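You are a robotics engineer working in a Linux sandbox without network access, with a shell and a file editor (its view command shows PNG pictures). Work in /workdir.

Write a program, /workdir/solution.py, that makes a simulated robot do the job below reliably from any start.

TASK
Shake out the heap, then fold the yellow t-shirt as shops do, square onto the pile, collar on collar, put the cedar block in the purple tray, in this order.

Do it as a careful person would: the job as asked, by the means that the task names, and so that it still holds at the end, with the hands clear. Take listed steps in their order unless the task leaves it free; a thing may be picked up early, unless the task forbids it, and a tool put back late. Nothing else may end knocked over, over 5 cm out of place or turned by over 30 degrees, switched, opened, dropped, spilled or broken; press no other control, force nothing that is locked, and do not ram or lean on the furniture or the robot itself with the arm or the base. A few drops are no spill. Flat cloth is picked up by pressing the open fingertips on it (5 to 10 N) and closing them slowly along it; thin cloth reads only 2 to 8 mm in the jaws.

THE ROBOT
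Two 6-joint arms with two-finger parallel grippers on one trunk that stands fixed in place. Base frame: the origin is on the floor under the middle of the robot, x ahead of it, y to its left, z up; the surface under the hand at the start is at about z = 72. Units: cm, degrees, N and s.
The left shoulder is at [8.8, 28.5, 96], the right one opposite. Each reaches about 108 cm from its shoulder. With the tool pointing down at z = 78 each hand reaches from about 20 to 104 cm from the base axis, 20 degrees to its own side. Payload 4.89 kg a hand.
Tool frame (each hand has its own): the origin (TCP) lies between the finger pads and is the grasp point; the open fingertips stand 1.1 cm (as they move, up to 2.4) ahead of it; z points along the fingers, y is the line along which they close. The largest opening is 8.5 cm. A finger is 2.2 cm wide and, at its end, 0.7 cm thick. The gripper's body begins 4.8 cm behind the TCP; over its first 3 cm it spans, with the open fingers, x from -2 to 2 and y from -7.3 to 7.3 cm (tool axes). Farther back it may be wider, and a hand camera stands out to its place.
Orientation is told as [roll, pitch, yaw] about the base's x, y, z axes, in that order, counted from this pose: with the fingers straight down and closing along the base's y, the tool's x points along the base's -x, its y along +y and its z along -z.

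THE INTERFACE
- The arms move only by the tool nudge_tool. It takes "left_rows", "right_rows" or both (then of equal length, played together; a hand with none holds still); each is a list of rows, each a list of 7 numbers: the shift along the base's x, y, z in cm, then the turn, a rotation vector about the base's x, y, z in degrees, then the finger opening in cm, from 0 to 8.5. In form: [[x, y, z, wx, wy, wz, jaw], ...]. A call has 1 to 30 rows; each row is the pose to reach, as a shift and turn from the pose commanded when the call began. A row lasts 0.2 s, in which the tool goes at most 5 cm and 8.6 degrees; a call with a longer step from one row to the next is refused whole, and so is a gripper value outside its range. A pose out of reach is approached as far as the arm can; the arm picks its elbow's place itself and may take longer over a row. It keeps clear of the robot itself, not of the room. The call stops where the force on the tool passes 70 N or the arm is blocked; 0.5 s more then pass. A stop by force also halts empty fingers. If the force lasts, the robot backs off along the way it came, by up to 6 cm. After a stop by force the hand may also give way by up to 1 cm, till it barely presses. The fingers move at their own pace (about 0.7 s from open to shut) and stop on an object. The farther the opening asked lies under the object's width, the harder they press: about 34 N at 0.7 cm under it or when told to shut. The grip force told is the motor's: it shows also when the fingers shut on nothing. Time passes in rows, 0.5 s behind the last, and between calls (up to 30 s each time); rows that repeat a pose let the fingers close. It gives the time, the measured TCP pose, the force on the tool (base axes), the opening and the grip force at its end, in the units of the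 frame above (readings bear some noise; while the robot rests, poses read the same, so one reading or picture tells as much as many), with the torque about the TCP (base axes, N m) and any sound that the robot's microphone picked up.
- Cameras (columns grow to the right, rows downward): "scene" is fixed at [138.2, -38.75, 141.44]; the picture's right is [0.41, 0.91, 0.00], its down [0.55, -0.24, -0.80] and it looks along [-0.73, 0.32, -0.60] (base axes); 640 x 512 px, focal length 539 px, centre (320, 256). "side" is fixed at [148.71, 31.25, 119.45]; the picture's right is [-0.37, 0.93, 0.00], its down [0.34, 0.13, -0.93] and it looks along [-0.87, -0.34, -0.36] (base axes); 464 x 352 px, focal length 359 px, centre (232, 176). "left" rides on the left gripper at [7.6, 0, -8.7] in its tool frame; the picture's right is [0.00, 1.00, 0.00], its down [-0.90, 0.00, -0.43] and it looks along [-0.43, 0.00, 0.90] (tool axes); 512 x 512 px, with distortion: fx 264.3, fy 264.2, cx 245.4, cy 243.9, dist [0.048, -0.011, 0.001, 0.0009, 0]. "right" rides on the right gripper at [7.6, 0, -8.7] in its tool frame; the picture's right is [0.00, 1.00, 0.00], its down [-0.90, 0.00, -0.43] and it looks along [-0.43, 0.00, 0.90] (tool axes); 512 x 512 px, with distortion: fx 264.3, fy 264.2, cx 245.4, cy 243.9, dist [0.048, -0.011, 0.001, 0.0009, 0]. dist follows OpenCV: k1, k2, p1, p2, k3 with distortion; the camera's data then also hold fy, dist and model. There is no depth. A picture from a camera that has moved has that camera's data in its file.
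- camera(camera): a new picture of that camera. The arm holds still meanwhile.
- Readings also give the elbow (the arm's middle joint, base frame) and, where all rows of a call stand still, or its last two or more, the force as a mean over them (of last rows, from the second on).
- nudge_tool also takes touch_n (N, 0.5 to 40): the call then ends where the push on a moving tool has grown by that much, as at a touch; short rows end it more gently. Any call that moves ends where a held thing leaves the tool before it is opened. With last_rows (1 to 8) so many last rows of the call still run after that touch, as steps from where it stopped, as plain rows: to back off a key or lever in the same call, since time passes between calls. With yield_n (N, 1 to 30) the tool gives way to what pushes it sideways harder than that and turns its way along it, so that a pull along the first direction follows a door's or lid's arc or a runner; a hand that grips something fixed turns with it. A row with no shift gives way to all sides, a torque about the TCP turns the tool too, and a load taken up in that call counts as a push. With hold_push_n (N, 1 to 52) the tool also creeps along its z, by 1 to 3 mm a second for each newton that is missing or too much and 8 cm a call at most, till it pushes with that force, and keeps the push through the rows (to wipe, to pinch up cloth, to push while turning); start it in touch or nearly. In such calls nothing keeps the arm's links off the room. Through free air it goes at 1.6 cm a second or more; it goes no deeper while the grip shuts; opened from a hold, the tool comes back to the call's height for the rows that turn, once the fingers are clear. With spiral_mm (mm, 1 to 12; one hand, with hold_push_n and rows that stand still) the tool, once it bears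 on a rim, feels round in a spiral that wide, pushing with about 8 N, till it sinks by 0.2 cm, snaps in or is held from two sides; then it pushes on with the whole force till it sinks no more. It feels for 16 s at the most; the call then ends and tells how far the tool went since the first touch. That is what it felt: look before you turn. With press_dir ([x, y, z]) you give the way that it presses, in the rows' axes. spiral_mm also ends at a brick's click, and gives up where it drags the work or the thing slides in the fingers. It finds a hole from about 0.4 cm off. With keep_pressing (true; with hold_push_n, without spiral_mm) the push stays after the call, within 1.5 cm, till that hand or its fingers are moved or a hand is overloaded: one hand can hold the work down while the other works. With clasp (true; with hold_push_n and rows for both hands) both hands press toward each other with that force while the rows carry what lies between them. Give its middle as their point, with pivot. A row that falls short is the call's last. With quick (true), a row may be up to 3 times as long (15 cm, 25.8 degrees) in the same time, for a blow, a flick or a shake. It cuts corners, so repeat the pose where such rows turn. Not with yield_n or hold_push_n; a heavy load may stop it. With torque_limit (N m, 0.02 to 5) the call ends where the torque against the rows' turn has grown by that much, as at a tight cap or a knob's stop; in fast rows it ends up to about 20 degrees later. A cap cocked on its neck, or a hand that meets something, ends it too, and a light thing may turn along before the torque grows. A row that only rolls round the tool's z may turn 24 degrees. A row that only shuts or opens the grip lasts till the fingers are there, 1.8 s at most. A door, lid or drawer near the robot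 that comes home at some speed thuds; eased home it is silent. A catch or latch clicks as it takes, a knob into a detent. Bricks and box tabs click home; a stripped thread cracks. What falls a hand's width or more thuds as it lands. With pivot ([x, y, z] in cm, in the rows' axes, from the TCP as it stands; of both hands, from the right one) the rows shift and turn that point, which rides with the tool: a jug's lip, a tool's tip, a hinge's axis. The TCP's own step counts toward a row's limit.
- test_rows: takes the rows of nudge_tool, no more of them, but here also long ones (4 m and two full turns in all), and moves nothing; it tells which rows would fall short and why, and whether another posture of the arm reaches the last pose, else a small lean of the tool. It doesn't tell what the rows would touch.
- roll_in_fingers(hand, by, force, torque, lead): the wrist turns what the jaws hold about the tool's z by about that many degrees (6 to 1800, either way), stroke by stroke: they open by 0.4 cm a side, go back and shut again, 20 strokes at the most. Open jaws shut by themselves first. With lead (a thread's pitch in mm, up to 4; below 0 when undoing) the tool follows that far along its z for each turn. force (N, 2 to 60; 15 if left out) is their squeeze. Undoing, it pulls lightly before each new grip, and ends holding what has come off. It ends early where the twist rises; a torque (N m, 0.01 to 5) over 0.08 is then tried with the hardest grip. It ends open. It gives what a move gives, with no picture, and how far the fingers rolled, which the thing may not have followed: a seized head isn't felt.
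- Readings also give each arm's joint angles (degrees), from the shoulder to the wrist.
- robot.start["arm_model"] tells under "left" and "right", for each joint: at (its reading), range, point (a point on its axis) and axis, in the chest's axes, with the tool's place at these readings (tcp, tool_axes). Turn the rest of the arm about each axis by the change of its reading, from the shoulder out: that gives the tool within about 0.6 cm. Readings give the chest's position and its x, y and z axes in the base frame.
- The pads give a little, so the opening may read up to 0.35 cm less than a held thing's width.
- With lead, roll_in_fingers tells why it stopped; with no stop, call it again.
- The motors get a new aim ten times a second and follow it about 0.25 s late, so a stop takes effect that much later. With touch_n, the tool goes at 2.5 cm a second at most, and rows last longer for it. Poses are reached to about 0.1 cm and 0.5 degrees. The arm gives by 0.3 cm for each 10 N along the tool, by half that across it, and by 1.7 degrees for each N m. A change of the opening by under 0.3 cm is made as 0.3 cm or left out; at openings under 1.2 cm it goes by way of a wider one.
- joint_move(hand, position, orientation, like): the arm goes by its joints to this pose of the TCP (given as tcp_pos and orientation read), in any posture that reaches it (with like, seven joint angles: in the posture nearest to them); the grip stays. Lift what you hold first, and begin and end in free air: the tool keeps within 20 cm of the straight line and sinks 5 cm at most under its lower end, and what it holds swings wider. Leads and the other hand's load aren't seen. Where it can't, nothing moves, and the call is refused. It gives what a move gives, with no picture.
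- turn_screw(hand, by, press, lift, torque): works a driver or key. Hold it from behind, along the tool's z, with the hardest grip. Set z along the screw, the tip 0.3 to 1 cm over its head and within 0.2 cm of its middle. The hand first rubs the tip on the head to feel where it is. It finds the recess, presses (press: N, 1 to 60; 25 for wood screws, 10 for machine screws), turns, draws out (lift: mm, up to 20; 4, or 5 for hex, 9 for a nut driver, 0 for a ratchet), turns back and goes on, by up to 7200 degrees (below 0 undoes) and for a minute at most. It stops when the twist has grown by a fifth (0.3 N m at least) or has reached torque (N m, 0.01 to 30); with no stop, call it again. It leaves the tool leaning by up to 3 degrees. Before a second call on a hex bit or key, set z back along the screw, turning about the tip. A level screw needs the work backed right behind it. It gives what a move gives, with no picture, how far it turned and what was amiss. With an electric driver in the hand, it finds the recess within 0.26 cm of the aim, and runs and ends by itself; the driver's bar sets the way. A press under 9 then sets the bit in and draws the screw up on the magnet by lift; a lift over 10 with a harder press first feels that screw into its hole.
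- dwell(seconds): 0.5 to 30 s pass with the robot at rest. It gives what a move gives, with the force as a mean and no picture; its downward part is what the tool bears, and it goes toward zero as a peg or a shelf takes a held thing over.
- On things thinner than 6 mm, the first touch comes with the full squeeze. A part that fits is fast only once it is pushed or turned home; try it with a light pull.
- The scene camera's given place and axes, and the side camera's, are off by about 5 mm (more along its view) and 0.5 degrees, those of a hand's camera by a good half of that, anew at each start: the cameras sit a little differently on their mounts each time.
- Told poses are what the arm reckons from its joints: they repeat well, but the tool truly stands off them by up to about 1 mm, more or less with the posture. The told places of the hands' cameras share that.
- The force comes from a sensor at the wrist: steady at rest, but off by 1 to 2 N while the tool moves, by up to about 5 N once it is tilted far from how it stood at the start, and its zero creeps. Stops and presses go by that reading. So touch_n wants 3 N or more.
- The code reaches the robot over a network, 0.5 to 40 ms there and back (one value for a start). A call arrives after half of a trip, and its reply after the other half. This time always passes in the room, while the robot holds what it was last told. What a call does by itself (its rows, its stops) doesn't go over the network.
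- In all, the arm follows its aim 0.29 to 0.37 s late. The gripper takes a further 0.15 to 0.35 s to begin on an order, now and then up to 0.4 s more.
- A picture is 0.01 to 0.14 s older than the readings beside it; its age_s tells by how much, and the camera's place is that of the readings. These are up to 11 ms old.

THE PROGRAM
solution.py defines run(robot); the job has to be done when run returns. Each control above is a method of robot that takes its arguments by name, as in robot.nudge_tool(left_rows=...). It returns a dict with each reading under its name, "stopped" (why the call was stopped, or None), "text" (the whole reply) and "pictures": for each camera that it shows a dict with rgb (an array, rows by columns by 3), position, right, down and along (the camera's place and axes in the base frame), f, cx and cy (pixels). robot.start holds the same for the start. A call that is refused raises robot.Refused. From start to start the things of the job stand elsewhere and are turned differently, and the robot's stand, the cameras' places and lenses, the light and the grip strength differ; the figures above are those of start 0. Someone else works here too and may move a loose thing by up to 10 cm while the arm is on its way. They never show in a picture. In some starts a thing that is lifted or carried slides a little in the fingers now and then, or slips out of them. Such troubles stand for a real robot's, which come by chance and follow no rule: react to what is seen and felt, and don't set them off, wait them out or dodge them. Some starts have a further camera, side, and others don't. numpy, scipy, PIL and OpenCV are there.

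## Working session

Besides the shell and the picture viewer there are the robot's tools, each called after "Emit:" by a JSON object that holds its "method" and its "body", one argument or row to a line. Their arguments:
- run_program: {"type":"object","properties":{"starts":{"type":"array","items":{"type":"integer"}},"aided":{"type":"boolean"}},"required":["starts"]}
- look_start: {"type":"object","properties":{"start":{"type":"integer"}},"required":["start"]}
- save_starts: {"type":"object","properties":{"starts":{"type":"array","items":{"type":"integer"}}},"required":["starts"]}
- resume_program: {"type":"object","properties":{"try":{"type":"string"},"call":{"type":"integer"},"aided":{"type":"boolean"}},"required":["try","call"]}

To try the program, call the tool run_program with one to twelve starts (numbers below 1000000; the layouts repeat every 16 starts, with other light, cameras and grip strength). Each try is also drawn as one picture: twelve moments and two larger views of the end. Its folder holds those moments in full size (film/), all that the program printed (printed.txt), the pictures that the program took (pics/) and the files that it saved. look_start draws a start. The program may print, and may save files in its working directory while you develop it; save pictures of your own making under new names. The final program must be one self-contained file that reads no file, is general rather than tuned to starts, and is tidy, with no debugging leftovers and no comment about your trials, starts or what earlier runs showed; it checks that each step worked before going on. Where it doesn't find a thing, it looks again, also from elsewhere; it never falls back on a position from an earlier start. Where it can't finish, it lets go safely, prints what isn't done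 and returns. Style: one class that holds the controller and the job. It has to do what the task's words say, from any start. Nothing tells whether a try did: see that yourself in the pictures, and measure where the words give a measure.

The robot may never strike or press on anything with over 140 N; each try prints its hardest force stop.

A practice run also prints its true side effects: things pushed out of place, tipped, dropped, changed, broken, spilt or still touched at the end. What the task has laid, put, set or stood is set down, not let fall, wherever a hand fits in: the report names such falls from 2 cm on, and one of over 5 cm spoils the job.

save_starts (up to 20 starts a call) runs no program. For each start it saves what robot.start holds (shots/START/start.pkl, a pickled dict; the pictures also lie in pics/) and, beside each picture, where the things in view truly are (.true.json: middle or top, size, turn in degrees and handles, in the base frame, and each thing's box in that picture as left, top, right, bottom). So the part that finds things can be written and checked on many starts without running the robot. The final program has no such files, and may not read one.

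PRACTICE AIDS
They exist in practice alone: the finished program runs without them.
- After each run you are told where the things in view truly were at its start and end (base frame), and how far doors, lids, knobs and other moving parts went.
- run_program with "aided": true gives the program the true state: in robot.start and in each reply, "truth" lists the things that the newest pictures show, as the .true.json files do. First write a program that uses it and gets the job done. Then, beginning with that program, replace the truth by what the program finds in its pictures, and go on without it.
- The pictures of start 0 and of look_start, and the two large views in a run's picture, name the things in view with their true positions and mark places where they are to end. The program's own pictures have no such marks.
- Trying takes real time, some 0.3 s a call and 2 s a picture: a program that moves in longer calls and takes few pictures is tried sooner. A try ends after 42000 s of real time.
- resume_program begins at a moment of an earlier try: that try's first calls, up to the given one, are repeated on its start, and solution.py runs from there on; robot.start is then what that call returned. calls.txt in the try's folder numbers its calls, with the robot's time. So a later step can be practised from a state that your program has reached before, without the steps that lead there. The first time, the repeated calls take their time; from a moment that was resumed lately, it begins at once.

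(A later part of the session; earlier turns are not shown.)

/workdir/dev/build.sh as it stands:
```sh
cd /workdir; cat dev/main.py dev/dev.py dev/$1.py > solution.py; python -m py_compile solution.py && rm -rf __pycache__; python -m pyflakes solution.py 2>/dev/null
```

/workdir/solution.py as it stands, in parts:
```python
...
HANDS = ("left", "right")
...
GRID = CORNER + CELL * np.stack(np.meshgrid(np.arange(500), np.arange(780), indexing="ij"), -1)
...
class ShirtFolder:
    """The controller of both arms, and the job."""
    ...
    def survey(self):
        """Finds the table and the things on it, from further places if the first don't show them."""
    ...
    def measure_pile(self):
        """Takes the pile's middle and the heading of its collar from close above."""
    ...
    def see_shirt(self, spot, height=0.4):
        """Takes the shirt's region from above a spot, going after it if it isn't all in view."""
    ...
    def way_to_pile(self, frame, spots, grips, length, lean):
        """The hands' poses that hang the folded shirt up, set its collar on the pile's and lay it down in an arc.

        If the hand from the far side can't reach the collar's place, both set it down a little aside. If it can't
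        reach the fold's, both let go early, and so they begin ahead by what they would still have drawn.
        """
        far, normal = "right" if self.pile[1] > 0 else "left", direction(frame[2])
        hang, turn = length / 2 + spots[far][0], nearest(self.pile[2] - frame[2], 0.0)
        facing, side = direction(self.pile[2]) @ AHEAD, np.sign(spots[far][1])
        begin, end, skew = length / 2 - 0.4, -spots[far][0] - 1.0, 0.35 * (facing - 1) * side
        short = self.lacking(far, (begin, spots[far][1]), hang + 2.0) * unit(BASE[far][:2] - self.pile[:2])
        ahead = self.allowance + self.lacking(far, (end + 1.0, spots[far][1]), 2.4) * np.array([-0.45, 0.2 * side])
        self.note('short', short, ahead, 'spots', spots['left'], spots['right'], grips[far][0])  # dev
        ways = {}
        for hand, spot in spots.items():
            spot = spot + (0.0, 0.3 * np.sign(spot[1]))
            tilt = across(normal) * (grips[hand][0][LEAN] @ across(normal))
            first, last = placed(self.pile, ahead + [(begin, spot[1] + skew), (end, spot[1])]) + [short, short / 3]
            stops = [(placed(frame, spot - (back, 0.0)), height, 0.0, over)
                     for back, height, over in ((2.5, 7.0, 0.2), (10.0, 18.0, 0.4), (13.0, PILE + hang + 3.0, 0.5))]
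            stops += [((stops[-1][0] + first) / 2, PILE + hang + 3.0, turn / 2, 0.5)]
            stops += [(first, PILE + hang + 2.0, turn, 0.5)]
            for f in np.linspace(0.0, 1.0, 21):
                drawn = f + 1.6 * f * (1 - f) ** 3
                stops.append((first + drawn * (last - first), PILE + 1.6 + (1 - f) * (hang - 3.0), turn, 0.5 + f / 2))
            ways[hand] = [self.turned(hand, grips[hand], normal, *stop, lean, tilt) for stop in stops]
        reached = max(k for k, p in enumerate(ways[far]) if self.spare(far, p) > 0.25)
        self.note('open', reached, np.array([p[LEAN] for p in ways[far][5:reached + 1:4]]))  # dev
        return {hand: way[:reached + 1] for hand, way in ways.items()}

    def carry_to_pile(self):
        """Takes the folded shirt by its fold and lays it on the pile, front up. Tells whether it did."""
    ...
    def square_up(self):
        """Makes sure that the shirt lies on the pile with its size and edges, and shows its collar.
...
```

Emit:
{"method": "run_program", "body": {
  "starts": [613,610,608,661,646,537,505,648,585,650,643,467]
}}

```text
start 613: the program ran to its end; ended at 283 s after 147 calls; force stops 0; side effects: none; picture: runs/034_start613/film.png
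truly, at the start (base frame, cm): yellow t-shirt middle [68.9, 38.9, 75.2], its own corners (two of the hem, then the upper outer ends) [[67.5, 46.7, 72.1], [69.1, 39.6, 72.1], [59.6, 32.9, 72.1], [75.9, 45.2, 72.1]], the middle of its top edge [67.5, 30.3, 72.5], 21% lying open; cedar block middle [88.9, 32.3, 73.1], turned 97.0 degrees; purple tray top [94.3, -35.0, 72.6], turned 90.0 degrees
truly, at the end (base frame, cm): yellow t-shirt middle [78.9, -35.7, 78.2], its own corners (two of the hem, then the upper outer ends) [[70.6, -40.9, 77.3], [70.9, -32.9, 77.6], [74.7, -31.2, 78.9], [76.1, -39.9, 79.1]], the middle of its top edge [68.6, -36.0, 77.3], 26% lying open; cedar block middle [94.6, -35.0, 73.7], turned 90.0 degrees; purple tray top [94.3, -35.0, 72.6], turned 90.0 degrees; yellow cleaning cloth middle [27.7, 72.7, 88.1], its own corners [[38.1, 80.7, 88.2], [18.4, 81.3, 88.1], [17.7, 65.4, 88.1], [37.3, 64.8, 88.1]], 100% lying open

start 610: the program ran to its end; ended at 288 s after 144 calls; force stops 0; side effects: none; picture: runs/034_start610/film.png
truly, at the start (base frame, cm): yellow t-shirt middle [68.1, 33.0, 75.2], its own corners (two of the hem, then the upper outer ends) [[68.7, 40.9, 72.1], [68.5, 33.6, 72.1], [57.6, 29.5, 72.1], [76.4, 37.4, 72.1]], the middle of its top edge [64.6, 25.0, 72.5], 21% lying open; cedar block middle [92.2, 31.0, 73.1], turned 110.0 degrees; purple tray top [94.3, -40.0, 72.6], turned 90.0 degrees; folded red t-shirt middle [77.2, -40.5, 75.7], turned 91.0 degrees; folded blue t-shirt middle [77.7, -39.9, 73.6], turned 89.0 degrees; yellow cleaning cloth middle [27.7, 67.8, 88.1], its own corners [[38.1, 75.7, 88.2], [18.4, 76.3, 88.1], [17.6, 60.5, 88.1], [37.3, 59.8, 88.1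]], 100% lying open; order board middle [81.5, -40.0, 73.5], turned 90.0 degrees
truly, at the end (base frame, cm): yellow t-shirt middle [78.4, -40.3, 78.3], its own corners (two of the hem, then the upper outer ends) [[69.7, -45.1, 77.6], [72.0, -38.2, 77.2], [73.9, -35.6, 78.0], [73.5, -43.1, 79.1]], the middle of its top edge [66.9, -40.4, 76.9], 27% lying open; cedar block middle [94.4, -39.9, 73.7], turned 90.0 degrees; purple tray top [94.3, -40.0, 72.6], turned 90.0 degrees; yellow cleaning cloth middle [27.7, 67.8, 88.1], its own corners [[38.1, 75.7, 88.2], [18.4, 76.3, 88.1], [17.6, 60.5, 88.1], [37.3, 59.8, 88.1]], 100% lying open

start 608: the program ran to its end; ended at 321 s after 165 calls; force stops 0; side effects: none; picture: runs/034_start608/film.png
truly, at the start (base frame, cm): yellow t-shirt middle [60.6, 37.8, 75.2], its own corners (two of the hem, then the upper outer ends) [[57.6, 45.2, 72.1], [60.7, 38.6, 72.1], [52.8, 30.0, 72.1], [66.1, 45.5, 72.1]], the middle of its top edge [61.1, 29.1, 72.5], 20% lying open; cedar block middle [82.2, 29.1, 73.1], turned 70.0 degrees; purple tray top [84.3, -40.0, 72.6], turned 90.0 degrees; folded red t-shirt middle [67.2, -40.5, 75.7], turned 91.0 degrees; yellow cleaning cloth middle [17.7, 67.7, 88.1], its own corners [[28.1, 75.7, 88.2], [8.4, 76.3, 88.1], [7.7, 60.4, 88.1], [27.3, 59.8, 88.1]], 100% lying open; folded blue t-shirt middle [67.7, -39.9, 73.6], turned 89.0 degrees; order board middle [71.5, -40.0, 73.5], turned 90.0 degrees
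truly, at the end (base frame, cm): yellow t-shirt middle [68.6, -40.5, 78.3], its own corners (two of the hem, then the upper outer ends) [[59.6, -45.2, 77.8], [60.6, -37.7, 77.9], [62.5, -36.7, 79.0], [64.9, -44.6, 78.5]], the middle of its top edge [58.6, -41.0, 77.5], 25% lying open; cedar block middle [84.5, -40.0, 73.7], turned 90.0 degrees; purple tray top [84.3, -40.0, 72.6], turned 90.0 degrees; folded red t-shirt middle [67.2, -40.5, 75.7], turned 91.0 degrees; yellow cleaning cloth middle [17.7, 67.7, 88.1], its own corners [[28.1, 75.7, 88.2], [8.4, 76.3, 88.1], [7.7, 60.4, 88.1], [27.3, 59.8, 88.1]], 100% lying open; folded blue t-shirt middle [67.7, -39.9, 73.6], turned 89.0 degrees; order board middle [71.5, -40.0, 73.5], turned 90.0 degrees
Setback: an arm was held up: stopped in row 6 (left hand): the held thing left the tool; the commanded pose is now the measured one

start 661: the program ran to its end; ended at 337 s after 175 calls; force stops 0; side effects: none; picture: runs/034_start661/film.png
truly, at the start (base frame, cm): yellow t-shirt middle [68.9, 38.9, 75.2], its own corners (two of the hem, then the upper outer ends) [[67.5, 46.7, 72.1], [69.1, 39.6, 72.1], [59.6, 32.9, 72.1], [75.9, 45.2, 72.1]], the middle of its top edge [67.5, 30.3, 72.5], 21% lying open; cedar block middle [88.9, 32.3, 73.1], turned 97.0 degrees; purple tray top [94.3, -35.0, 72.6], turned 90.0 degrees; yellow cleaning cloth middle [27.7, 72.7, 88.1], its own corners [[38.1, 80.7, 88.2], [18.4, 81.3, 88.1], [17.7, 65.4, 88.1], [37.3, 64.8, 88.1]], 100% lying open; folded red t-shirt middle [77.2, -35.5, 75.7], turned 91.0 degrees
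truly, at the end (base frame, cm): yellow t-shirt middle [78.9, -35.7, 78.3], its own corners (two of the hem, then the upper outer ends) [[70.2, -40.3, 77.3], [71.4, -32.3, 77.9], [74.1, -31.9, 78.0], [76.3, -37.9, 78.4]], the middle of its top edge [68.9, -35.4, 77.2], 25% lying open; cedar block middle [94.3, -35.0, 73.7], turned -90.0 degrees; purple tray top [94.3, -35.0, 72.6], turned 90.0 degrees; yellow cleaning cloth middle [27.7, 72.7, 88.1], its own corners [[38.1, 80.7, 88.2], [18.4, 81.3, 88.1], [17.7, 65.4, 88.1], [37.3, 64.8, 88.1]], 100% lying open
Setback: an arm was held up: stopped in row 16 (right hand): the held thing left the tool; the commanded pose is now the measured one

start 646: the program ran to its end; ended at 282 s after 145 calls; force stops 0; side effects: none; picture: runs/034_start646/film.png
truly, at the start (base frame, cm): yellow t-shirt middle [71.9, 33.7, 75.2], its own corners (two of the hem, then the upper outer ends) [[71.4, 41.6, 72.1], [72.3, 34.4, 72.1], [62.1, 28.7, 72.1], [79.6, 39.3, 72.1]], the middle of its top edge [69.7, 25.3, 72.5], 20% lying open; cedar block middle [92.7, 31.5, 73.1], turned 62.0 degrees; purple tray top [94.3, -40.0, 72.6], turned 90.0 degrees; yellow cleaning cloth middle [27.7, 67.7, 88.1], its own corners [[38.1, 75.7, 88.2], [18.4, 76.3, 88.1], [17.7, 60.4, 88.1], [37.3, 59.8, 88.1]], 100% lying open
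truly, at the end (base frame, cm): yellow t-shirt middle [78.0, -40.6, 78.2], its own corners (two of the hem, then the upper outer ends) [[69.9, -45.1, 77.6], [71.7, -36.7, 77.7], [74.0, -35.9, 79.1], [72.7, -45.2, 78.3]], the middle of its top edge [66.5, -40.5, 77.0], 27% lying open; cedar block middle [94.5, -40.1, 73.7], turned 90.0 degrees; purple tray top [94.3, -40.0, 72.6], turned 90.0 degrees; yellow cleaning cloth middle [27.7, 67.7, 88.1], its own corners [[38.1, 75.7, 88.2], [18.4, 76.3, 88.1], [17.7, 60.4, 88.1], [37.3, 59.8, 88.1]], 100% lying open

start 537: the program ran to its end; ended at 283 s after 141 calls; force stops 0; side effects: none; picture: runs/034_start537/film.png
truly, at the start (base frame, cm): yellow t-shirt middle [71.4, 32.4, 75.2], its own corners (two of the hem, then the upper outer ends) [[72.7, 40.3, 72.1], [71.9, 33.0, 72.1], [60.8, 29.6, 72.1], [80.1, 36.2, 72.1]], the middle of its top edge [67.5, 24.7, 72.5], 21% lying open; cedar block middle [95.6, 30.4, 73.1], turned 71.0 degrees; purple tray top [98.0, -40.4, 72.6], turned 89.0 degrees; yellow cleaning cloth middle [32.7, 67.7, 88.1], its own corners [[43.1, 75.7, 88.2], [23.4, 76.3, 88.1], [22.7, 60.4, 88.1], [42.3, 59.8, 88.1]], 100% lying open
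truly, at the end (base frame, cm): yellow t-shirt middle [81.0, -40.6, 78.5], its own corners (two of the hem, then the upper outer ends) [[74.1, -45.9, 77.8], [73.7, -37.9, 77.4], [75.5, -36.4, 79.9], [76.3, -44.9, 79.5]], the middle of its top edge [69.4, -41.0, 76.9], 26% lying open; cedar block middle [98.3, -40.3, 73.7], turned 90.0 degrees; purple tray top [98.0, -40.4, 72.6], turned 89.0 degrees; yellow cleaning cloth middle [32.7, 67.7, 88.1], its own corners [[43.1, 75.7, 88.2], [23.4, 76.3, 88.1], [22.7, 60.4, 88.1], [42.3, 59.8, 88.1]], 100% lying open

start 505: the program ran to its end; ended at 285 s after 146 calls; force stops 0; side effects: none; picture: runs/034_start505/film.png
truly, at the start (base frame, cm): yellow t-shirt middle [71.4, 32.4, 75.2], its own corners (two of the hem, then the upper outer ends) [[72.7, 40.3, 72.1], [71.9, 33.0, 72.1], [60.8, 29.6, 72.1], [80.1, 36.2, 72.1]], the middle of its top edge [67.5, 24.7, 72.5], 21% lying open; cedar block middle [95.6, 30.4, 73.1], turned 71.0 degrees; purple tray top [98.0, -40.4, 72.6], turned 89.0 degrees
truly, at the end (base frame, cm): yellow t-shirt middle [80.9, -40.5, 78.4], its own corners (two of the hem, then the upper outer ends) [[74.1, -45.6, 77.4], [73.5, -35.1, 77.4], [78.0, -37.3, 78.2], [78.7, -44.8, 77.6]], the middle of its top edge [69.0, -40.9, 76.6], 28% lying open; cedar block middle [98.1, -40.4, 73.7], turned 90.0 degrees; purple tray top [98.0, -40.4, 72.6], turned 89.0 degrees; yellow cleaning cloth middle [32.7, 67.7, 88.1], its own corners [[43.1, 75.7, 88.2], [23.4, 76.3, 88.1], [22.7, 60.4, 88.1], [42.3, 59.8, 88.1]], 100% lying open

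start 648: the program ran to its end; ended at 286 s after 146 calls; force stops 0; side effects: none; picture: runs/034_start648/film.png
truly, at the start (base frame, cm): yellow t-shirt middle [72.2, 37.8, 75.2], its own corners (two of the hem, then the upper outer ends) [[72.1, 45.7, 72.1], [72.6, 38.4, 72.1], [62.1, 33.3, 72.1], [80.2, 42.9, 72.1]], the middle of its top edge [69.5, 29.5, 72.5], 21% lying open; cedar block middle [91.9, 36.6, 73.1], turned 90.0 degrees; purple tray top [94.3, -35.0, 72.6], turned 90.0 degrees; yellow cleaning cloth middle [27.7, 72.7, 88.1], its own corners [[38.1, 80.7, 88.2], [18.4, 81.3, 88.1], [17.7, 65.4, 88.1], [37.3, 64.8, 88.1]], 100% lying open
truly, at the end (base frame, cm): yellow t-shirt middle [78.5, -35.2, 78.3], its own corners (two of the hem, then the upper outer ends) [[70.2, -41.8, 77.4], [71.4, -31.5, 77.4], [75.2, -31.1, 77.6], [74.1, -39.7, 78.8]], the middle of its top edge [66.8, -34.7, 76.9], 27% lying open; cedar block middle [94.3, -34.9, 73.7], turned 90.0 degrees; purple tray top [94.3, -35.0, 72.6], turned 90.0 degrees; yellow cleaning cloth middle [27.7, 72.7, 88.1], its own corners [[38.1, 80.7, 88.2], [18.4, 81.3, 88.1], [17.7, 65.4, 88.1], [37.3, 64.8, 88.1]], 100% lying open

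start 585: the program ran to its end; ended at 283 s after 143 calls; force stops 0; side effects: none; picture: runs/034_start585/film.png
truly, at the start (base frame, cm): yellow t-shirt middle [71.4, 32.4, 75.2], its own corners (two of the hem, then the upper outer ends) [[72.7, 40.3, 72.1], [71.9, 33.0, 72.1], [60.8, 29.6, 72.1], [80.1, 36.2, 72.1]], the middle of its top edge [67.5, 24.7, 72.5], 21% lying open; cedar block middle [95.6, 30.4, 73.1], turned 71.0 degrees; purple tray top [98.0, -40.4, 72.6], turned 89.0 degrees
truly, at the end (base frame, cm): yellow t-shirt middle [81.0, -39.9, 78.2], its own corners (two of the hem, then the upper outer ends) [[75.1, -45.8, 77.5], [74.7, -36.6, 78.0], [77.4, -37.0, 77.7], [77.2, -43.6, 78.7]], the middle of its top edge [69.6, -39.0, 76.6], 28% lying open; cedar block middle [98.2, -40.4, 73.7], turned 91.0 degrees; purple tray top [98.0, -40.4, 72.6], turned 89.0 degrees; yellow cleaning cloth middle [32.7, 67.7, 88.1], its own corners [[43.1, 75.7, 88.2], [23.4, 76.3, 88.1], [22.7, 60.4, 88.1], [42.3, 59.8, 88.1]], 100% lying open

start 650: the program ran to its end; ended at 287 s after 144 calls; force stops 0; side effects: none; picture: runs/034_start650/film.png
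truly, at the start (base frame, cm): yellow t-shirt middle [88.7, -39.6, 75.2], its own corners (two of the hem, then the upper outer ends) [[88.7, -47.5, 72.1], [88.3, -40.2, 72.1], [98.8, -35.1, 72.1], [80.7, -44.7, 72.1]], the middle of its top edge [91.4, -31.3, 72.5], 20% lying open; cedar block middle [66.0, -33.0, 73.1], turned -115.0 degrees; purple tray top [60.7, 35.0, 72.6], turned -90.0 degrees; order board middle [73.5, 35.0, 73.5], turned -90.0 degrees; folded red t-shirt middle [77.8, 35.5, 75.7], turned -89.0 degrees; folded blue t-shirt middle [77.3, 34.9, 73.6], turned -91.0 degrees
truly, at the end (base frame, cm): yellow t-shirt middle [76.6, 35.5, 78.3], its own corners (two of the hem, then the upper outer ends) [[84.8, 40.6, 77.0], [83.5, 31.7, 77.2], [80.7, 31.5, 79.5], [81.2, 37.7, 78.2]], the middle of its top edge [88.6, 36.2, 76.9], 29% lying open; cedar block middle [60.9, 35.2, 73.7], turned -90.0 degrees; purple tray top [60.7, 35.0, 72.6], turned -90.0 degrees; order board middle [73.5, 35.0, 73.5], turned -90.0 degrees

start 643: the program ran to its end; ended at 255 s after 123 calls; force stops 0; side effects: none; picture: runs/034_start643/film.png
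truly, at the start (base frame, cm): yellow t-shirt middle [64.2, -18.2, 75.2], its own corners (two of the hem, then the upper outer ends) [[62.5, -25.9, 72.1], [63.7, -18.7, 72.1], [75.0, -16.1, 72.1], [55.3, -21.4, 72.1]], the middle of its top edge [68.7, -10.7, 72.5], 21% lying open; cedar block middle [37.6, -9.8, 73.1], turned -61.0 degrees; folded red t-shirt middle [54.7, 60.6, 75.7], turned -88.0 degrees; folded blue t-shirt middle [54.1, 60.0, 73.6], turned -91.0 degrees; order board middle [50.3, 60.1, 73.5], turned -90.0 degrees
truly, at the end (base frame, cm): yellow t-shirt middle [52.9, 59.8, 78.2], its own corners (two of the hem, then the upper outer ends) [[61.1, 64.2, 77.2], [60.9, 53.5, 77.3], [55.9, 58.3, 78.5], [55.5, 65.7, 78.1]], the middle of its top edge [64.4, 61.0, 76.9], 28% lying open; cedar block middle [37.6, 60.2, 73.7], turned -91.0 degrees; purple tray top [37.5, 60.1, 72.6], turned -90.0 degrees; folded red t-shirt middle [54.6, 60.6, 75.7], turned -89.0 degrees; order board middle [50.3, 60.1, 73.5], turned -90.0 degrees; folded blue t-shirt middle [54.1, 60.0, 73.6], turned -91.0 degrees

start 467: the program ran to its end; ended at 254 s after 127 calls; force stops 0; side effects: none; picture: runs/034_start467/film.png
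truly, at the start (base frame, cm): yellow t-shirt middle [64.2, -18.2, 75.2], its own corners (two of the hem, then the upper outer ends) [[62.5, -25.9, 72.1], [63.7, -18.7, 72.1], [75.0, -16.1, 72.1], [55.3, -21.4, 72.1]], the middle of its top edge [68.7, -10.7, 72.5], 21% lying open; cedar block middle [37.6, -9.8, 73.1], turned -61.0 degrees; purple tray top [37.6, 60.1, 72.6], turned -90.0 degrees
truly, at the end (base frame, cm): yellow t-shirt middle [52.7, 59.3, 78.2], its own corners (two of the hem, then the upper outer ends) [[61.0, 63.5, 77.1], [59.9, 55.3, 77.4], [57.4, 53.1, 78.5], [54.4, 61.9, 78.5]], the middle of its top edge [64.4, 59.2, 77.0], 27% lying open; cedar block middle [37.6, 60.0, 73.7], turned -91.0 degrees; purple tray top [37.6, 60.1, 72.6], turned -90.0 degrees; folded red t-shirt middle [54.7, 60.6, 75.7], turned -89.0 degrees; order board middle [50.4, 60.1, 73.5], turned -90.0 degrees; folded blue t-shirt middle [54.1, 60.0, 73.6], turned -91.0 degrees
```

```bash
cd /workdir; for d in runs/034_start*; do echo "== $d ($((${d##*start}%16)))"; grep -h "calibrate\|\] pile\|package\|on pile\|SETBACK\|WOULD\|Error\|short" $d/log.txt | cut -c14-200; done; python dev/fin.py 034 300 6 "over:0:0,laid:-1:0,on pile:0:0"
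```

```text
== runs/034_start467 (3)
 pile [54.3, 60.3, 2.4] [22.7, 19.0]
 calibrate left 691 [1.6, -0.2, 3.8] 0.08
 calibrate right 785 [-0.1, -3.0, 9.7] 0.1
 pile [54.4, 60.4, 2.3] [22.5, 18.9]
 pile [54.4, 60.6, 2.8] [22.5, 18.9]
 package [55.5, -1.1, -1.2] [22.3, 17.7] 0.05
 short [-1.0, -2.1] [0.0, 0.0] spots [7.7, 7.0] [7.7, -6.8] [65.6, -8.2, 72.9, 88.8, 5.0, -25.1, 5.0]
 short [-1.0, -2.1] [0.0, 0.0] spots [7.7, 7.0] [7.7, -6.8] [65.6, -8.2, 72.9, 88.8, 5.0, -25.1, 5.0]
 short [-1.0, -2.1] [0.0, 0.0] spots [7.7, 7.0] [7.7, -6.8] [65.6, -8.2, 72.9, 88.8, 5.0, -25.1, 5.0]
 short [-1.0, -2.1] [0.0, 0.0] spots [7.7, 7.0] [7.7, -6.8] [65.6, -8.2, 72.9, 88.8, 5.0, -25.1, 5.0]
 on pile [-0.9, -1.1] -2.28 [22.2, 18.5] 0.09 [[-1.2, -1.5], [0.8, 1.0]] 0.71
== runs/034_start505 (9)
 pile [81.2, -40.6, -179.2] [22.2, 18.4]
 calibrate left 757 [1.1, -0.2, -1.9] 0.09
 calibrate right 824 [1.1, -1.1, -5.1] 0.1
 pile [81.0, -40.5, -179.0] [22.7, 18.7]
 pile [81.0, -40.5, -179.2] [22.7, 18.7]
 package [73.7, 1.0, -178.3] [21.9, 17.5] 0.06
 short [-0.0, 0.0] [-1.4, -0.6] spots [7.8, -6.0] [7.8, 6.8] [63.2, 6.7, 72.9, -88.3, -6.3, 24.8, 5.0]
 short [-0.0, 0.0] [-1.4, -0.6] spots [7.8, -6.0] [7.8, 6.8] [63.2, 6.7, 72.9, -88.3, -6.3, 24.8, 5.0]
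 short [-0.0, 0.0] [-1.4, -0.6] spots [7.8, -6.0] [7.8, 6.8] [63.2, 6.7, 72.9, -88.3, -6.3, 24.8, 5.0]
 short [-0.0, 0.0] [-1.4, -0.6] spots [7.8, -6.0] [7.8, 6.8] [63.2, 6.7, 72.9, -88.3, -6.3, 24.8, 5.0]
 on pile [1.1, -0.2] -0.21 [24.2, 18.3] 0.1 [[1.7, -0.4], [-0.4, -0.0]] 0.66
== runs/034_start537 (9)
 pile [81.1, -40.9, -178.9] [23.0, 19.0]
 calibrate left 655 [-1.7, -0.3, -4.1] 0.07
 calibrate right 840 [3.5, -1.6, 1.3] 0.09
 pile [81.1, -40.5, -178.7] [23.0, 18.7]
 pile [81.0, -40.5, -178.6] [22.7, 18.7]
 package [74.0, 1.3, -176.3] [21.7, 17.8] 0.05
 short [-0.0, 0.0] [-1.2, -0.6] spots [7.7, -6.2] [7.7, 7.1] [63.4, 6.8, 72.9, -86.3, -7.1, 24.6, 5.0]
 short [-0.0, 0.0] [-1.2, -0.6] spots [7.7, -6.2] [7.7, 7.1] [63.4, 6.8, 72.9, -86.3, -7.1, 24.6, 5.0]
 short [-0.0, 0.0] [-1.2, -0.6] spots [7.7, -6.2] [7.7, 7.1] [63.4, 6.8, 72.9, -86.3, -7.1, 24.6, 5.0]
 short [-0.0, 0.0] [-1.2, -0.6] spots [7.7, -6.2] [7.7, 7.1] [63.4, 6.8, 72.9, -86.3, -7.1, 24.6, 5.0]
 on pile [0.5, 0.2] 3.28 [22.7, 17.3] 0.07 [[0.6, -0.3], [-0.3, -0.6]] 0.44
== runs/034_start585 (9)
 pile [80.9, -40.9, -179.2] [23.0, 19.0]
 calibrate left 774 [-1.0, -0.2, -0.1] 0.07
 calibrate right 736 [3.6, 1.4, 4.9] 0.07
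 pile [81.1, -40.5, -179.4] [23.0, 18.7]
 pile [81.0, -40.5, -179.0] [22.7, 18.7]
 package [74.1, 0.9, -175.5] [22.3, 17.8] 0.07
 short [-0.0, 0.0] [-1.4, -0.6] spots [8.0, -6.0] [8.0, 6.8] [63.2, 6.1, 72.9, -85.5, -7.4, 24.5, 5.0]
 short [-0.0, 0.0] [-1.4, -0.6] spots [8.0, -6.0] [8.0, 6.8] [63.2, 6.1, 72.9, -85.5, -7.4, 24.5, 5.0]
 short [-0.0, 0.0] [-1.4, -0.6] spots [8.0, -6.0] [8.0, 6.8] [63.2, 6.1, 72.9, -85.5, -7.4, 24.5, 5.0]
 short [-0.0, 0.0] [-1.4, -0.6] spots [8.0, -6.0] [8.0, 6.8] [63.2, 6.1, 72.9, -85.5, -7.4, 24.5, 5.0]
 on pile [0.7, -0.3] -1.15 [23.5, 19.0] 0.1 [[1.0, -0.3], [-0.3, 0.5]] 1.27
== runs/034_start608 (0)
 pile [67.4, -40.3, -177.6] [23.3, 19.3]
 calibrate left 721 [-0.1, -1.8, 4.8] 0.1
 calibrate right 656 [-1.6, -0.4, 6.6] 0.05
 pile [67.5, -40.4, -177.5] [23.1, 19.0]
 pile [67.5, -40.5, -177.8] [22.9, 18.9]
 package [74.4, 0.6, -177.0] [21.3, 17.9] 0.05
 short [-0.0, 0.0] [0.0, 0.0] spots [7.1, -6.6] [7.1, 7.0] [64.4, 6.6, 72.6, -87.0, -6.1, 11.4, 5.0]
 short [-0.0, 0.0] [0.0, 0.0] spots [7.1, -6.6] [7.1, 7.0] [64.4, 6.6, 72.6, -87.0, -6.1, 11.4, 5.0]
 short [-0.0, 0.0] [0.0, 0.0] spots [7.1, -6.6] [7.1, 7.0] [64.4, 6.6, 72.6, -87.0, -6.1, 11.4, 5.0]
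 short [-0.0, 0.0] [0.0, 0.0] spots [7.1, -6.6] [7.1, 7.0] [64.4, 6.6, 72.6, -87.0, -6.1, 11.4, 5.0]
 on pile [-0.9, 0.0] 1.94 [21.5, 17.8] 0.07 [[-1.7, -0.4], [0.1, -0.7]] 0.67
 SETBACK an arm was held up: stopped in row 6 (left hand): the held thing left the tool; the commanded pose is now the measured one
== runs/034_start610 (2)
 pile [77.6, -40.8, -178.2] [23.4, 19.2]
 calibrate left 721 [1.9, -4.3, -2.2] 0.07
 calibrate right 614 [2.6, -5.1, 11.9] 0.04
 pile [77.3, -40.4, -178.0] [22.7, 18.7]
 pile [77.2, -40.5, -177.9] [22.7, 18.7]
 package [73.9, 0.2, -176.4] [21.4, 18.4] 0.07
 short [-0.0, 0.0] [0.0, 0.0] spots [7.3, -6.5] [7.3, 7.3] [63.8, 6.0, 72.9, -86.4, -7.1, 24.6, 5.0]
 short [-0.0, 0.0] [0.0, 0.0] spots [7.3, -6.5] [7.3, 7.3] [63.8, 6.0, 72.9, -86.4, -7.1, 24.6, 5.0]
 short [-0.0, 0.0] [0.0, 0.0] spots [7.3, -6.5] [7.3, 7.3] [63.8, 6.0, 72.9, -86.4, -7.1, 24.6, 5.0]
 short [-0.0, 0.0] [0.0, 0.0] spots [7.3, -6.5] [7.3, 7.3] [63.8, 6.0, 72.9, -86.4, -7.1, 24.6, 5.0]
 on pile [-0.3, -0.4] -0.42 [23.2, 18.1] 0.11 [[-0.1, -0.7], [0.6, 0.1]] 1.23
== runs/034_start613 (5)
 pile [77.9, -35.3, -177.9] [22.8, 19.1]
 calibrate left 738 [-2.7, -0.2, 7.4] 0.11
 calibrate right 787 [-0.9, -4.7, 2.5] 0.09
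 pile [77.5, -35.3, -177.6] [22.7, 18.8]
 pile [77.5, -35.3, -177.6] [22.7, 18.9]
 package [74.1, 1.9, -179.8] [21.3, 18.3] 0.07
 short [-0.0, 0.0] [0.0, 0.0] spots [7.7, -6.5] [7.7, 7.3] [63.9, 8.4, 72.7, -89.8, -5.6, 15.3, 5.0]
 short [-0.0, 0.0] [0.0, 0.0] spots [7.7, -6.5] [7.7, 7.3] [63.9, 8.4, 72.7, -89.8, -5.6, 15.3, 5.0]
 short [-0.0, 0.0] [0.0, 0.0] spots [7.7, -6.5] [7.7, 7.3] [63.9, 8.4, 72.7, -89.8, -5.6, 15.3, 5.0]
 short [-0.0, 0.0] [0.0, 0.0] spots [7.7, -6.5] [7.7, 7.3] [63.9, 8.4, 72.7, -89.8, -5.6, 15.3, 5.0]
 on pile [-1.0, 0.3] 2.37 [21.8, 18.2] 0.09 [[-1.8, 0.1], [0.3, -0.7]] 0.7
== runs/034_start643 (3)
 pile [54.1, 60.4, 2.2] [22.5, 18.8]
 calibrate left 741 [3.1, 4.2, -1.3] 0.07
 calibrate right 794 [0.3, -1.0, -7.5] 0.05
 pile [54.6, 60.7, 2.7] [22.7, 19.0]
 pile [54.6, 60.8, 2.3] [22.6, 19.0]
 package [55.5, -1.4, 0.0] [22.0, 17.8] 0.05
 short [-1.0, -2.1] [0.0, 0.0] spots [8.1, 7.1] [8.1, -7.0] [66.1, -8.4, 72.9, 90.0, 5.5, -25.0, 5.0]
 short [-1.0, -2.1] [0.0, 0.0] spots [8.1, 7.1] [8.1, -7.0] [66.1, -8.4, 72.9, 90.0, 5.5, -25.0, 5.0]
 short [-1.0, -2.1] [0.0, 0.0] spots [8.1, 7.1] [8.1, -7.0] [66.1, -8.4, 72.9, 90.0, 5.5, -25.0, 5.0]
 short [-1.0, -2.1] [0.0, 0.0] spots [8.1, 7.1] [8.1, -7.0] [66.1, -8.4, 72.9, 90.0, 5.5, -25.0, 5.0]
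 on pile [-0.6, -1.1] 0.65 [23.1, 19.3] 0.12 [[-0.5, -0.9], [0.8, 1.1]] 1.02
== runs/034_start646 (6)
 pile [77.7, -40.6, -177.7] [23.1, 19.3]
 calibrate left 630 [0.7, -1.3, 7.5] 0.1
 calibrate right 617 [2.2, -4.5, 6.2] 0.07
 pile [77.3, -40.5, -178.1] [22.6, 18.9]
 pile [77.4, -40.5, -177.8] [22.8, 18.9]
 package [74.6, 1.1, -178.6] [22.0, 18.3] 0.08
 short [-0.0, 0.0] [0.0, 0.0] spots [7.7, -6.4] [7.7, 7.1] [64.3, 7.2, 72.9, -88.6, -6.1, 24.9, 5.0]
 short [-0.0, 0.0] [0.0, 0.0] spots [7.7, -6.4] [7.7, 7.1] [64.3, 7.2, 72.9, -88.6, -6.1, 24.9, 5.0]
 short [-0.0, 0.0] [0.0, 0.0] spots [7.7, -6.4] [7.7, 7.1] [64.3, 7.2, 72.9, -88.6, -6.1, 24.9, 5.0]
 short [-0.0, 0.0] [0.0, 0.0] spots [7.7, -6.4] [7.7, 7.1] [64.3, 7.2, 72.9, -88.6, -6.1, 24.9, 5.0]
 on pile [0.6, 0.2] -1.18 [23.0, 18.3] 0.08 [[0.5, -0.2], [-0.3, -0.5]] 0.62
== runs/034_start648 (8)
 pile [77.2, -35.6, -178.0] [22.4, 18.7]
 calibrate left 742 [4.2, -0.5, 3.6] 0.05
 calibrate right 730 [1.6, 3.1, 0.7] 0.07
 pile [77.4, -35.5, -178.3] [22.4, 18.7]
 pile [77.4, -35.5, -178.5] [22.4, 18.7]
 package [74.3, 2.3, -171.8] [21.5, 18.2] 0.08
 short [-0.0, 0.0] [0.0, 0.0] spots [7.8, -6.6] [7.8, 7.3] [63.2, 7.4, 72.7, -81.8, -8.0, 16.8, 5.0]
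 short [-0.0, 0.0] [0.0, 0.0] spots [7.8, -6.6] [7.8, 7.3] [63.2, 7.4, 72.7, -81.8, -8.0, 16.8, 5.0]
 short [-0.0, 0.0] [0.0, 0.0] spots [7.8, -6.6] [7.8, 7.3] [63.2, 7.4, 72.7, -81.8, -8.0, 16.8, 5.0]
 short [-0.0, 0.0] [0.0, 0.0] spots [7.8, -6.6] [7.8, 7.3] [63.2, 7.4, 72.7, -81.8, -8.0, 16.8, 5.0]
 on pile [-0.1, -0.2] 0.83 [23.0, 19.3] 0.14 [[0.1, 0.1], [0.3, 0.4]] 1.46
== runs/034_start650 (10)
 pile [77.9, 34.8, 2.1] [22.9, 19.2]
 calibrate left 698 [7.3, -4.8, 3.8] 0.1
 calibrate right 759 [-0.9, -0.7, 2.0] 0.09
 pile [77.8, 35.8, 2.0] [22.7, 18.7]
 pile [77.6, 35.5, 2.2] [22.6, 18.9]
 package [62.0, -4.5, 2.4] [22.6, 18.3] 0.06
 short [-0.0, -0.0] [0.0, 0.0] spots [7.7, 7.4] [7.7, -6.6] [72.5, -10.6, 72.8, 92.4, 6.3, -18.7, 5.0]
 short [-0.0, -0.0] [0.0, 0.0] spots [7.7, 7.4] [7.7, -6.6] [72.5, -10.6, 72.8, 92.4, 6.3, -18.7, 5.0]
 short [-0.0, -0.0] [0.0, 0.0] spots [7.7, 7.4] [7.7, -6.6] [72.5, -10.6, 72.8, 92.4, 6.3, -18.7, 5.0]
 short [-0.0, -0.0] [0.0, 0.0] spots [7.7, 7.4] [7.7, -6.6] [72.5, -10.6, 72.8, 92.4, 6.3, -18.7, 5.0]
 on pile [-0.0, 0.3] 3.1 [22.8, 18.8] 0.09 [[-0.1, 0.4], [-0.0, -0.3]] 0.68
== runs/034_start661 (5)
 pile [77.7, -35.7, -178.1] [22.8, 18.9]
 calibrate left 746 [-0.6, 3.9, -2.3] 0.08
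 calibrate right 778 [2.7, -2.1, -0.6] 0.09
 pile [77.5, -35.5, -177.9] [22.9, 18.9]
 pile [77.4, -35.5, -177.9] [22.9, 18.9]
 package [74.5, 0.9, -181.6] [21.8, 17.9] 0.08
 short [-0.0, 0.0] [0.0, 0.0] spots [7.1, -6.5] [7.1, 7.1] [65.0, 7.7, 72.7, -91.6, -5.1, 14.9, 5.0]
 short [-0.0, 0.0] [0.0, 0.0] spots [7.1, -6.5] [7.1, 7.1] [65.0, 7.7, 72.7, -91.6, -5.1, 14.9, 5.0]
 short [-0.0, 0.0] [0.0, 0.0] spots [7.1, -6.5] [7.1, 7.1] [65.0, 7.7, 72.7, -91.6, -5.1, 14.9, 5.0]
 short [-0.0, 0.0] [0.0, 0.0] spots [7.1, -6.5] [7.1, 7.1] [65.0, 7.7, 72.7, -91.6, -5.1, 14.9, 5.0]
 on pile [-1.0, 0.4] -2.19 [21.5, 17.8] 0.07 [[-1.7, -0.4], [0.6, -0.8]] 0.76
 SETBACK an arm was held up: stopped in row 16 (right hand): the held thing left the tool; the commanded pose is now the measured one
```

View /workdir/dev/o.png

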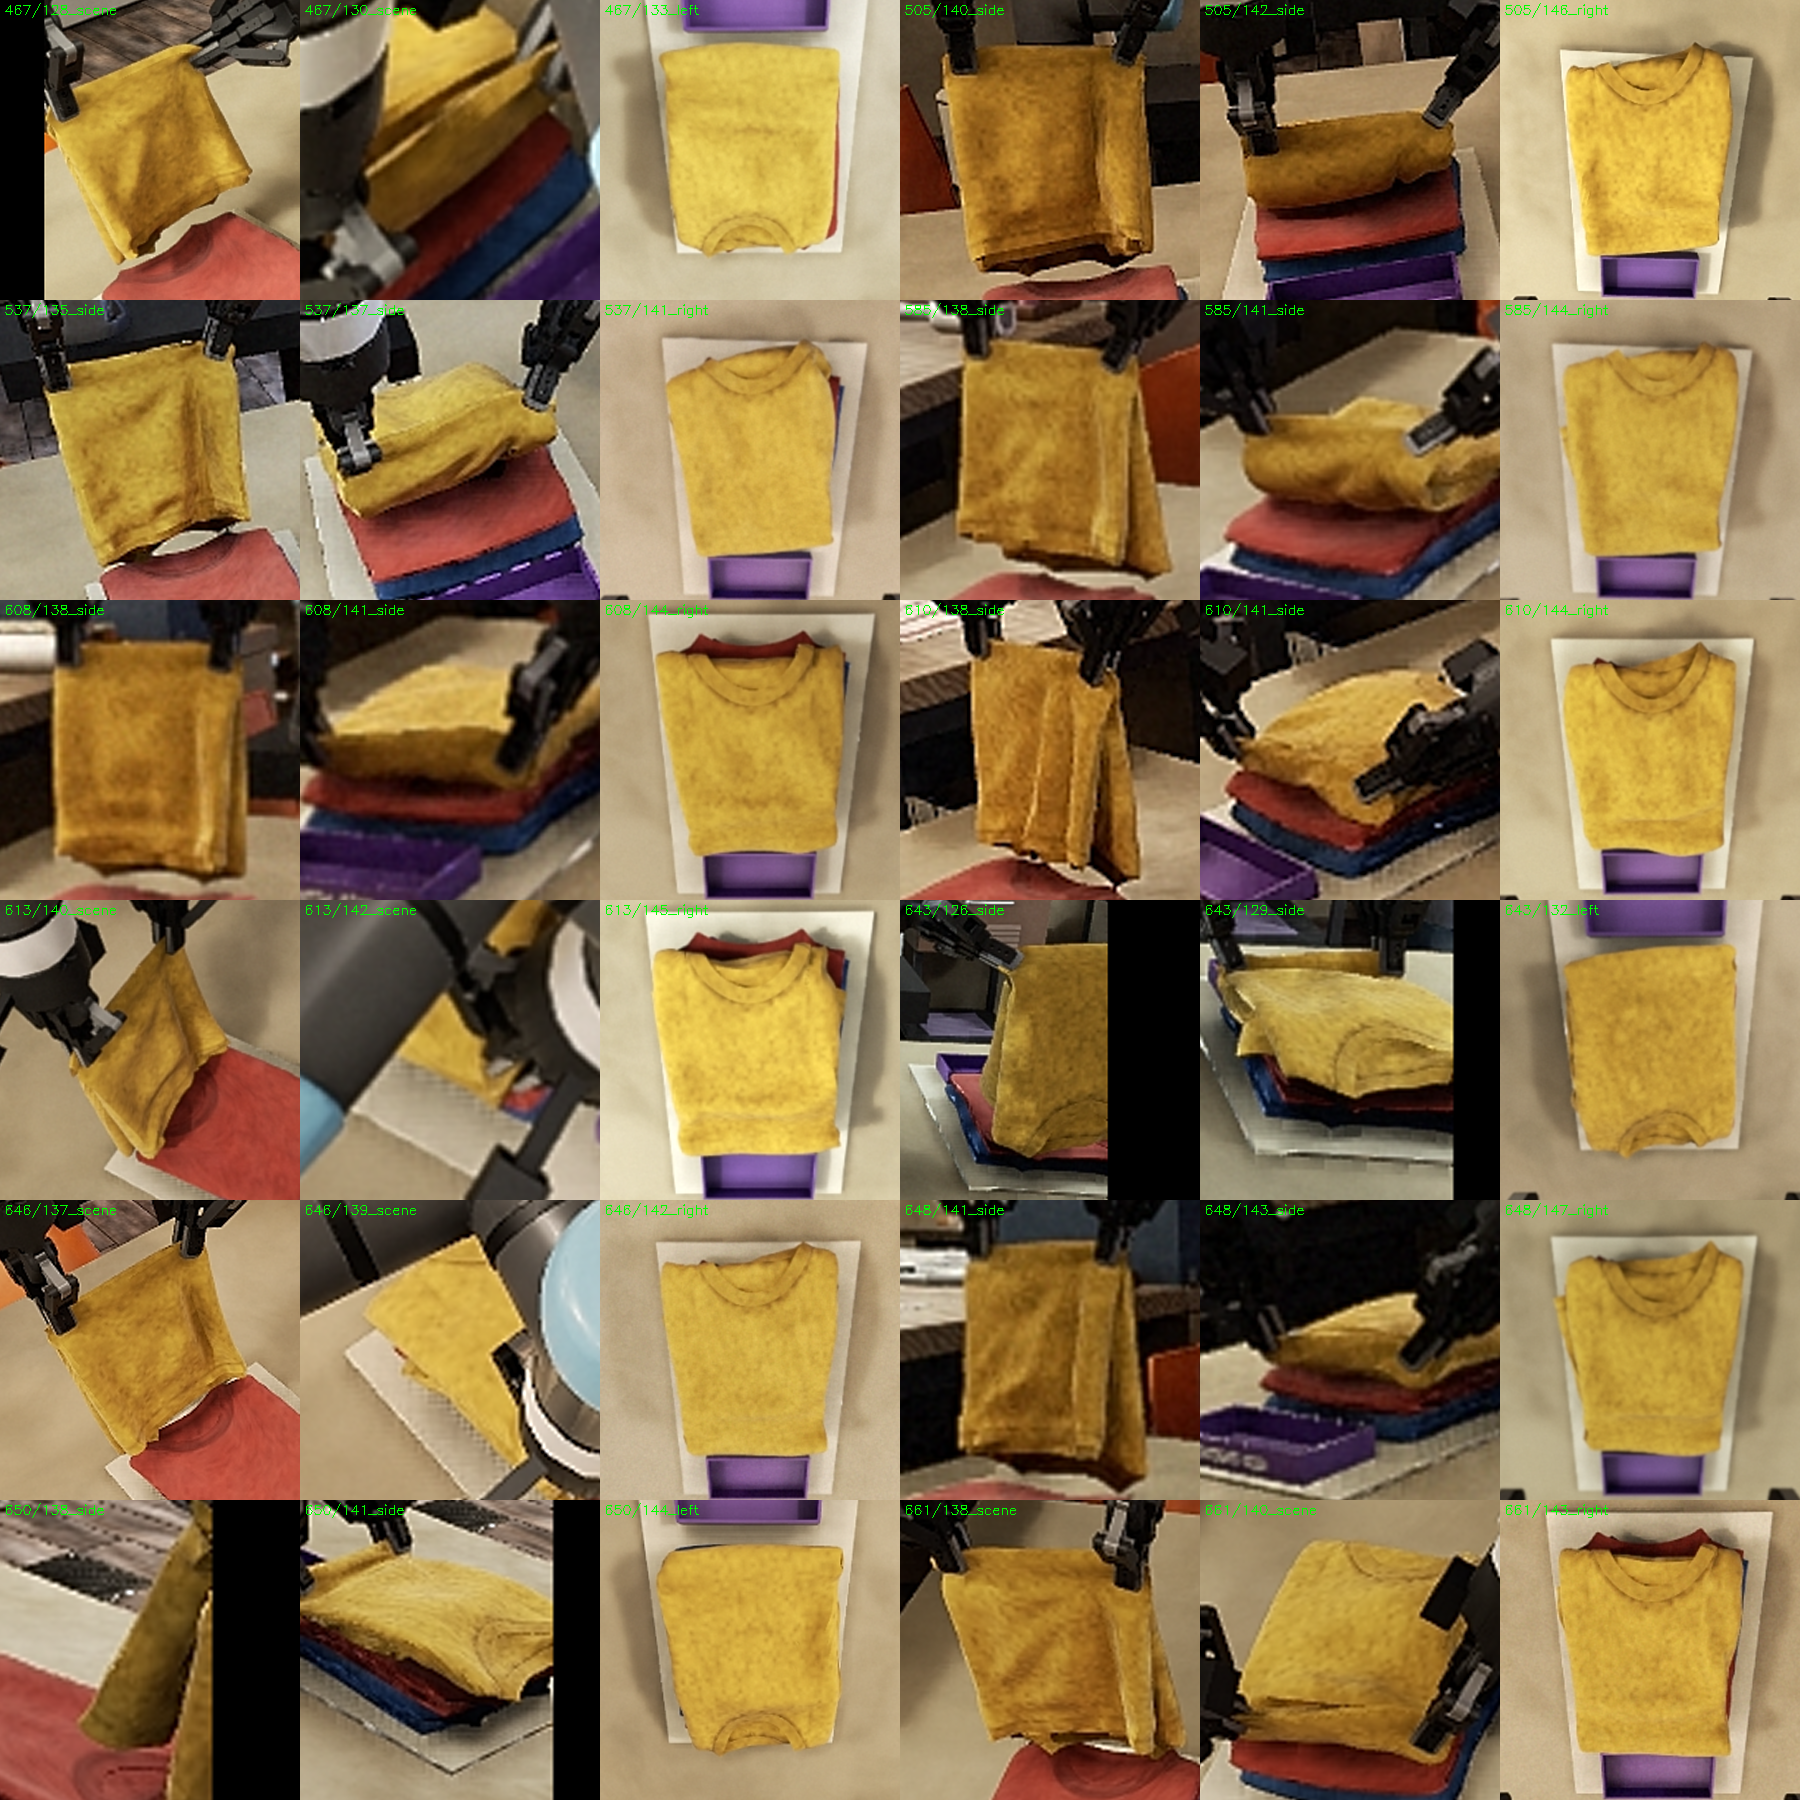

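```bash
cd /workdir; for s in 661 613 608 646 648; do t=$(grep HEM runs/034_start$s/log.txt | sed 's/\[ *[0-9]* *\([0-9.]*\)\].*/\1/'); echo $s $t; awk -v t=$t '$2>t-0.3 && $2<t+0.3' runs/034_start$s/calls.txt; done
cat > dev/r11.py <<'EOF'
def run(robot):
    import traceback, os, re
    b = ShirtFolder(robot); n = int(os.getcwd().split('start')[-1])
    M = {661: ([-0.6, 3.9, -2.3], [2.7, -2.1, -0.6]), 613: ([-2.7, -0.2, 7.4], [-0.9, -4.7, 2.5]), 608: ([-0.1, -1.8, 4.8], [-1.6, -0.4, 6.6]),
         646: ([0.7, -1.3, 7.5], [2.2, -4.5, 6.2]), 648: ([4.2, -0.5, 3.6], [1.6, 3.1, 0.7]), 643: ([3.1, 4.2, -1.3], [0.3, -1.0, -7.5])}[n]
    b.mounts = {h: np.array(m) / 10 for h, m in zip(HANDS, M)}
    try:
        b.survey(); b.see_shirt(GRID[b.shirt].mean(0), 1.5); b.measure_pile()
        b.carry_to_pile(); b.square_up()
    except Exception: b.note(traceback.format_exc())
    print(''.join(l[14:] for l in open('log.txt') if re.search('package|on pile|Error|Setback', l)))
EOF
sh dev/build.sh r11; sed -i 's/-spots\[far\]\[0\] - 1.0,/-spots[far][0] - 0.1,/; s/(end + 1.0, spots/(end + 0.1, spots/' solution.py; grep -n "0\.1," solution.py | grep "spots"
```

```text
661 199.2
102 199.2 s nudge_tool
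103 199.2 s camera
104 199.2 s camera
613 199.1
102 199.1 s nudge_tool
103 199.1 s camera
104 199.2 s camera
608 199.7
100 199.7 s nudge_tool
101 199.7 s camera
102 199.7 s camera
646 196.9
101 196.9 s nudge_tool
102 196.9 s camera
103 196.9 s camera
648 198.7
101 198.7 s nudge_tool
102 198.7 s camera
103 198.7 s camera
1019:        begin, end, skew = length / 2 - 0.4, -spots[far][0] - 0.1, 0.35 * (facing - 1) * side
1021:        ahead = self.allowance + self.lacking(far, (end + 0.1, spots[far][1]), 2.4) * np.array([-0.45, 0.2 * side])
```

Emit:
{"method": "resume_program", "body": {
  "try": "034_start661",
  "call": 104
}}

```text
start 661: the program ran to its end; ended at 238 s after 24 calls; force stops 0; side effects: none; picture: runs/035_start661/film.png
truly, at the start (base frame, cm): yellow t-shirt middle [68.9, 38.9, 75.2], its own corners (two of the hem, then the upper outer ends) [[67.5, 46.7, 72.1], [69.1, 39.6, 72.1], [59.6, 32.9, 72.1], [75.9, 45.2, 72.1]], the middle of its top edge [67.5, 30.3, 72.5], 21% lying open; cedar block middle [88.9, 32.3, 73.1], turned 97.0 degrees; purple tray top [94.3, -35.0, 72.6], turned 90.0 degrees; yellow cleaning cloth middle [27.7, 72.7, 88.1], its own corners [[38.1, 80.7, 88.2], [18.4, 81.3, 88.1], [17.7, 65.4, 88.1], [37.3, 64.8, 88.1]], 100% lying open; folded red t-shirt middle [77.2, -35.5, 75.7], turned 91.0 degrees
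truly, at the end (base frame, cm): yellow t-shirt middle [78.0, -35.9, 78.3], its own corners (two of the hem, then the upper outer ends) [[70.4, -41.3, 77.6], [70.3, -32.8, 77.7], [72.9, -32.6, 78.1], [75.0, -38.4, 78.2]], the middle of its top edge [69.0, -35.2, 76.9], 24% lying open; cedar block middle [88.9, 32.3, 73.1], turned 97.0 degrees; purple tray top [94.3, -35.0, 72.6], turned 90.0 degrees; folded red t-shirt middle [77.2, -35.5, 75.7], turned 91.0 degrees; folded blue t-shirt middle [77.7, -34.9, 73.6], turned 89.0 degrees; order board middle [81.5, -35.0, 73.5], turned 90.0 degrees; yellow cleaning cloth middle [27.7, 72.7, 88.1], its own corners [[38.1, 80.7, 88.2], [18.4, 81.3, 88.1], [17.7, 65.4, 88.1], [37.3, 64.8, 88.1]], 100% lying open
package [74.4, 1.0, -180.9] [21.6, 17.8] 0.07
on pile [-0.5, 0.7] 0.89 [21.2, 18.3] 0.09 [[-1.4, 0.4], [-0.5, -1.2]] 0.98
```

Emit:
{"method": "resume_program", "body": {
  "try": "034_start646",
  "call": 103
}}

```text
start 646: the program ran to its end; ended at 236 s after 24 calls; force stops 0; side effects: none; picture: runs/036_start646/film.png
truly, at the start (base frame, cm): yellow t-shirt middle [71.9, 33.7, 75.2], its own corners (two of the hem, then the upper outer ends) [[71.4, 41.6, 72.1], [72.3, 34.4, 72.1], [62.1, 28.7, 72.1], [79.6, 39.3, 72.1]], the middle of its top edge [69.7, 25.3, 72.5], 20% lying open; cedar block middle [92.7, 31.5, 73.1], turned 62.0 degrees; purple tray top [94.3, -40.0, 72.6], turned 90.0 degrees; yellow cleaning cloth middle [27.7, 67.7, 88.1], its own corners [[38.1, 75.7, 88.2], [18.4, 76.3, 88.1], [17.7, 60.4, 88.1], [37.3, 59.8, 88.1]], 100% lying open
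truly, at the end (base frame, cm): yellow t-shirt middle [77.8, -40.6, 78.3], its own corners (two of the hem, then the upper outer ends) [[69.7, -45.9, 77.0], [71.3, -37.1, 78.0], [72.9, -35.8, 78.8], [72.7, -45.2, 78.4]], the middle of its top edge [66.4, -40.7, 76.9], 27% lying open; cedar block middle [92.7, 31.5, 73.1], turned 62.0 degrees; purple tray top [94.3, -40.0, 72.6], turned 90.0 degrees; folded red t-shirt middle [77.2, -40.5, 75.7], turned 91.0 degrees; yellow cleaning cloth middle [27.7, 67.7, 88.1], its own corners [[38.1, 75.7, 88.2], [18.4, 76.3, 88.1], [17.7, 60.4, 88.1], [37.3, 59.8, 88.1]], 100% lying open; folded blue t-shirt middle [77.7, -39.9, 73.6], turned 89.0 degrees; order board middle [81.5, -40.0, 73.5], turned 90.0 degrees
package [74.7, 1.1, -178.3] [21.9, 18.3] 0.08
on pile [0.6, 0.3] 0.9 [23.5, 18.6] 0.11 [[1.0, 0.1], [-0.3, -0.5]] 0.82
```

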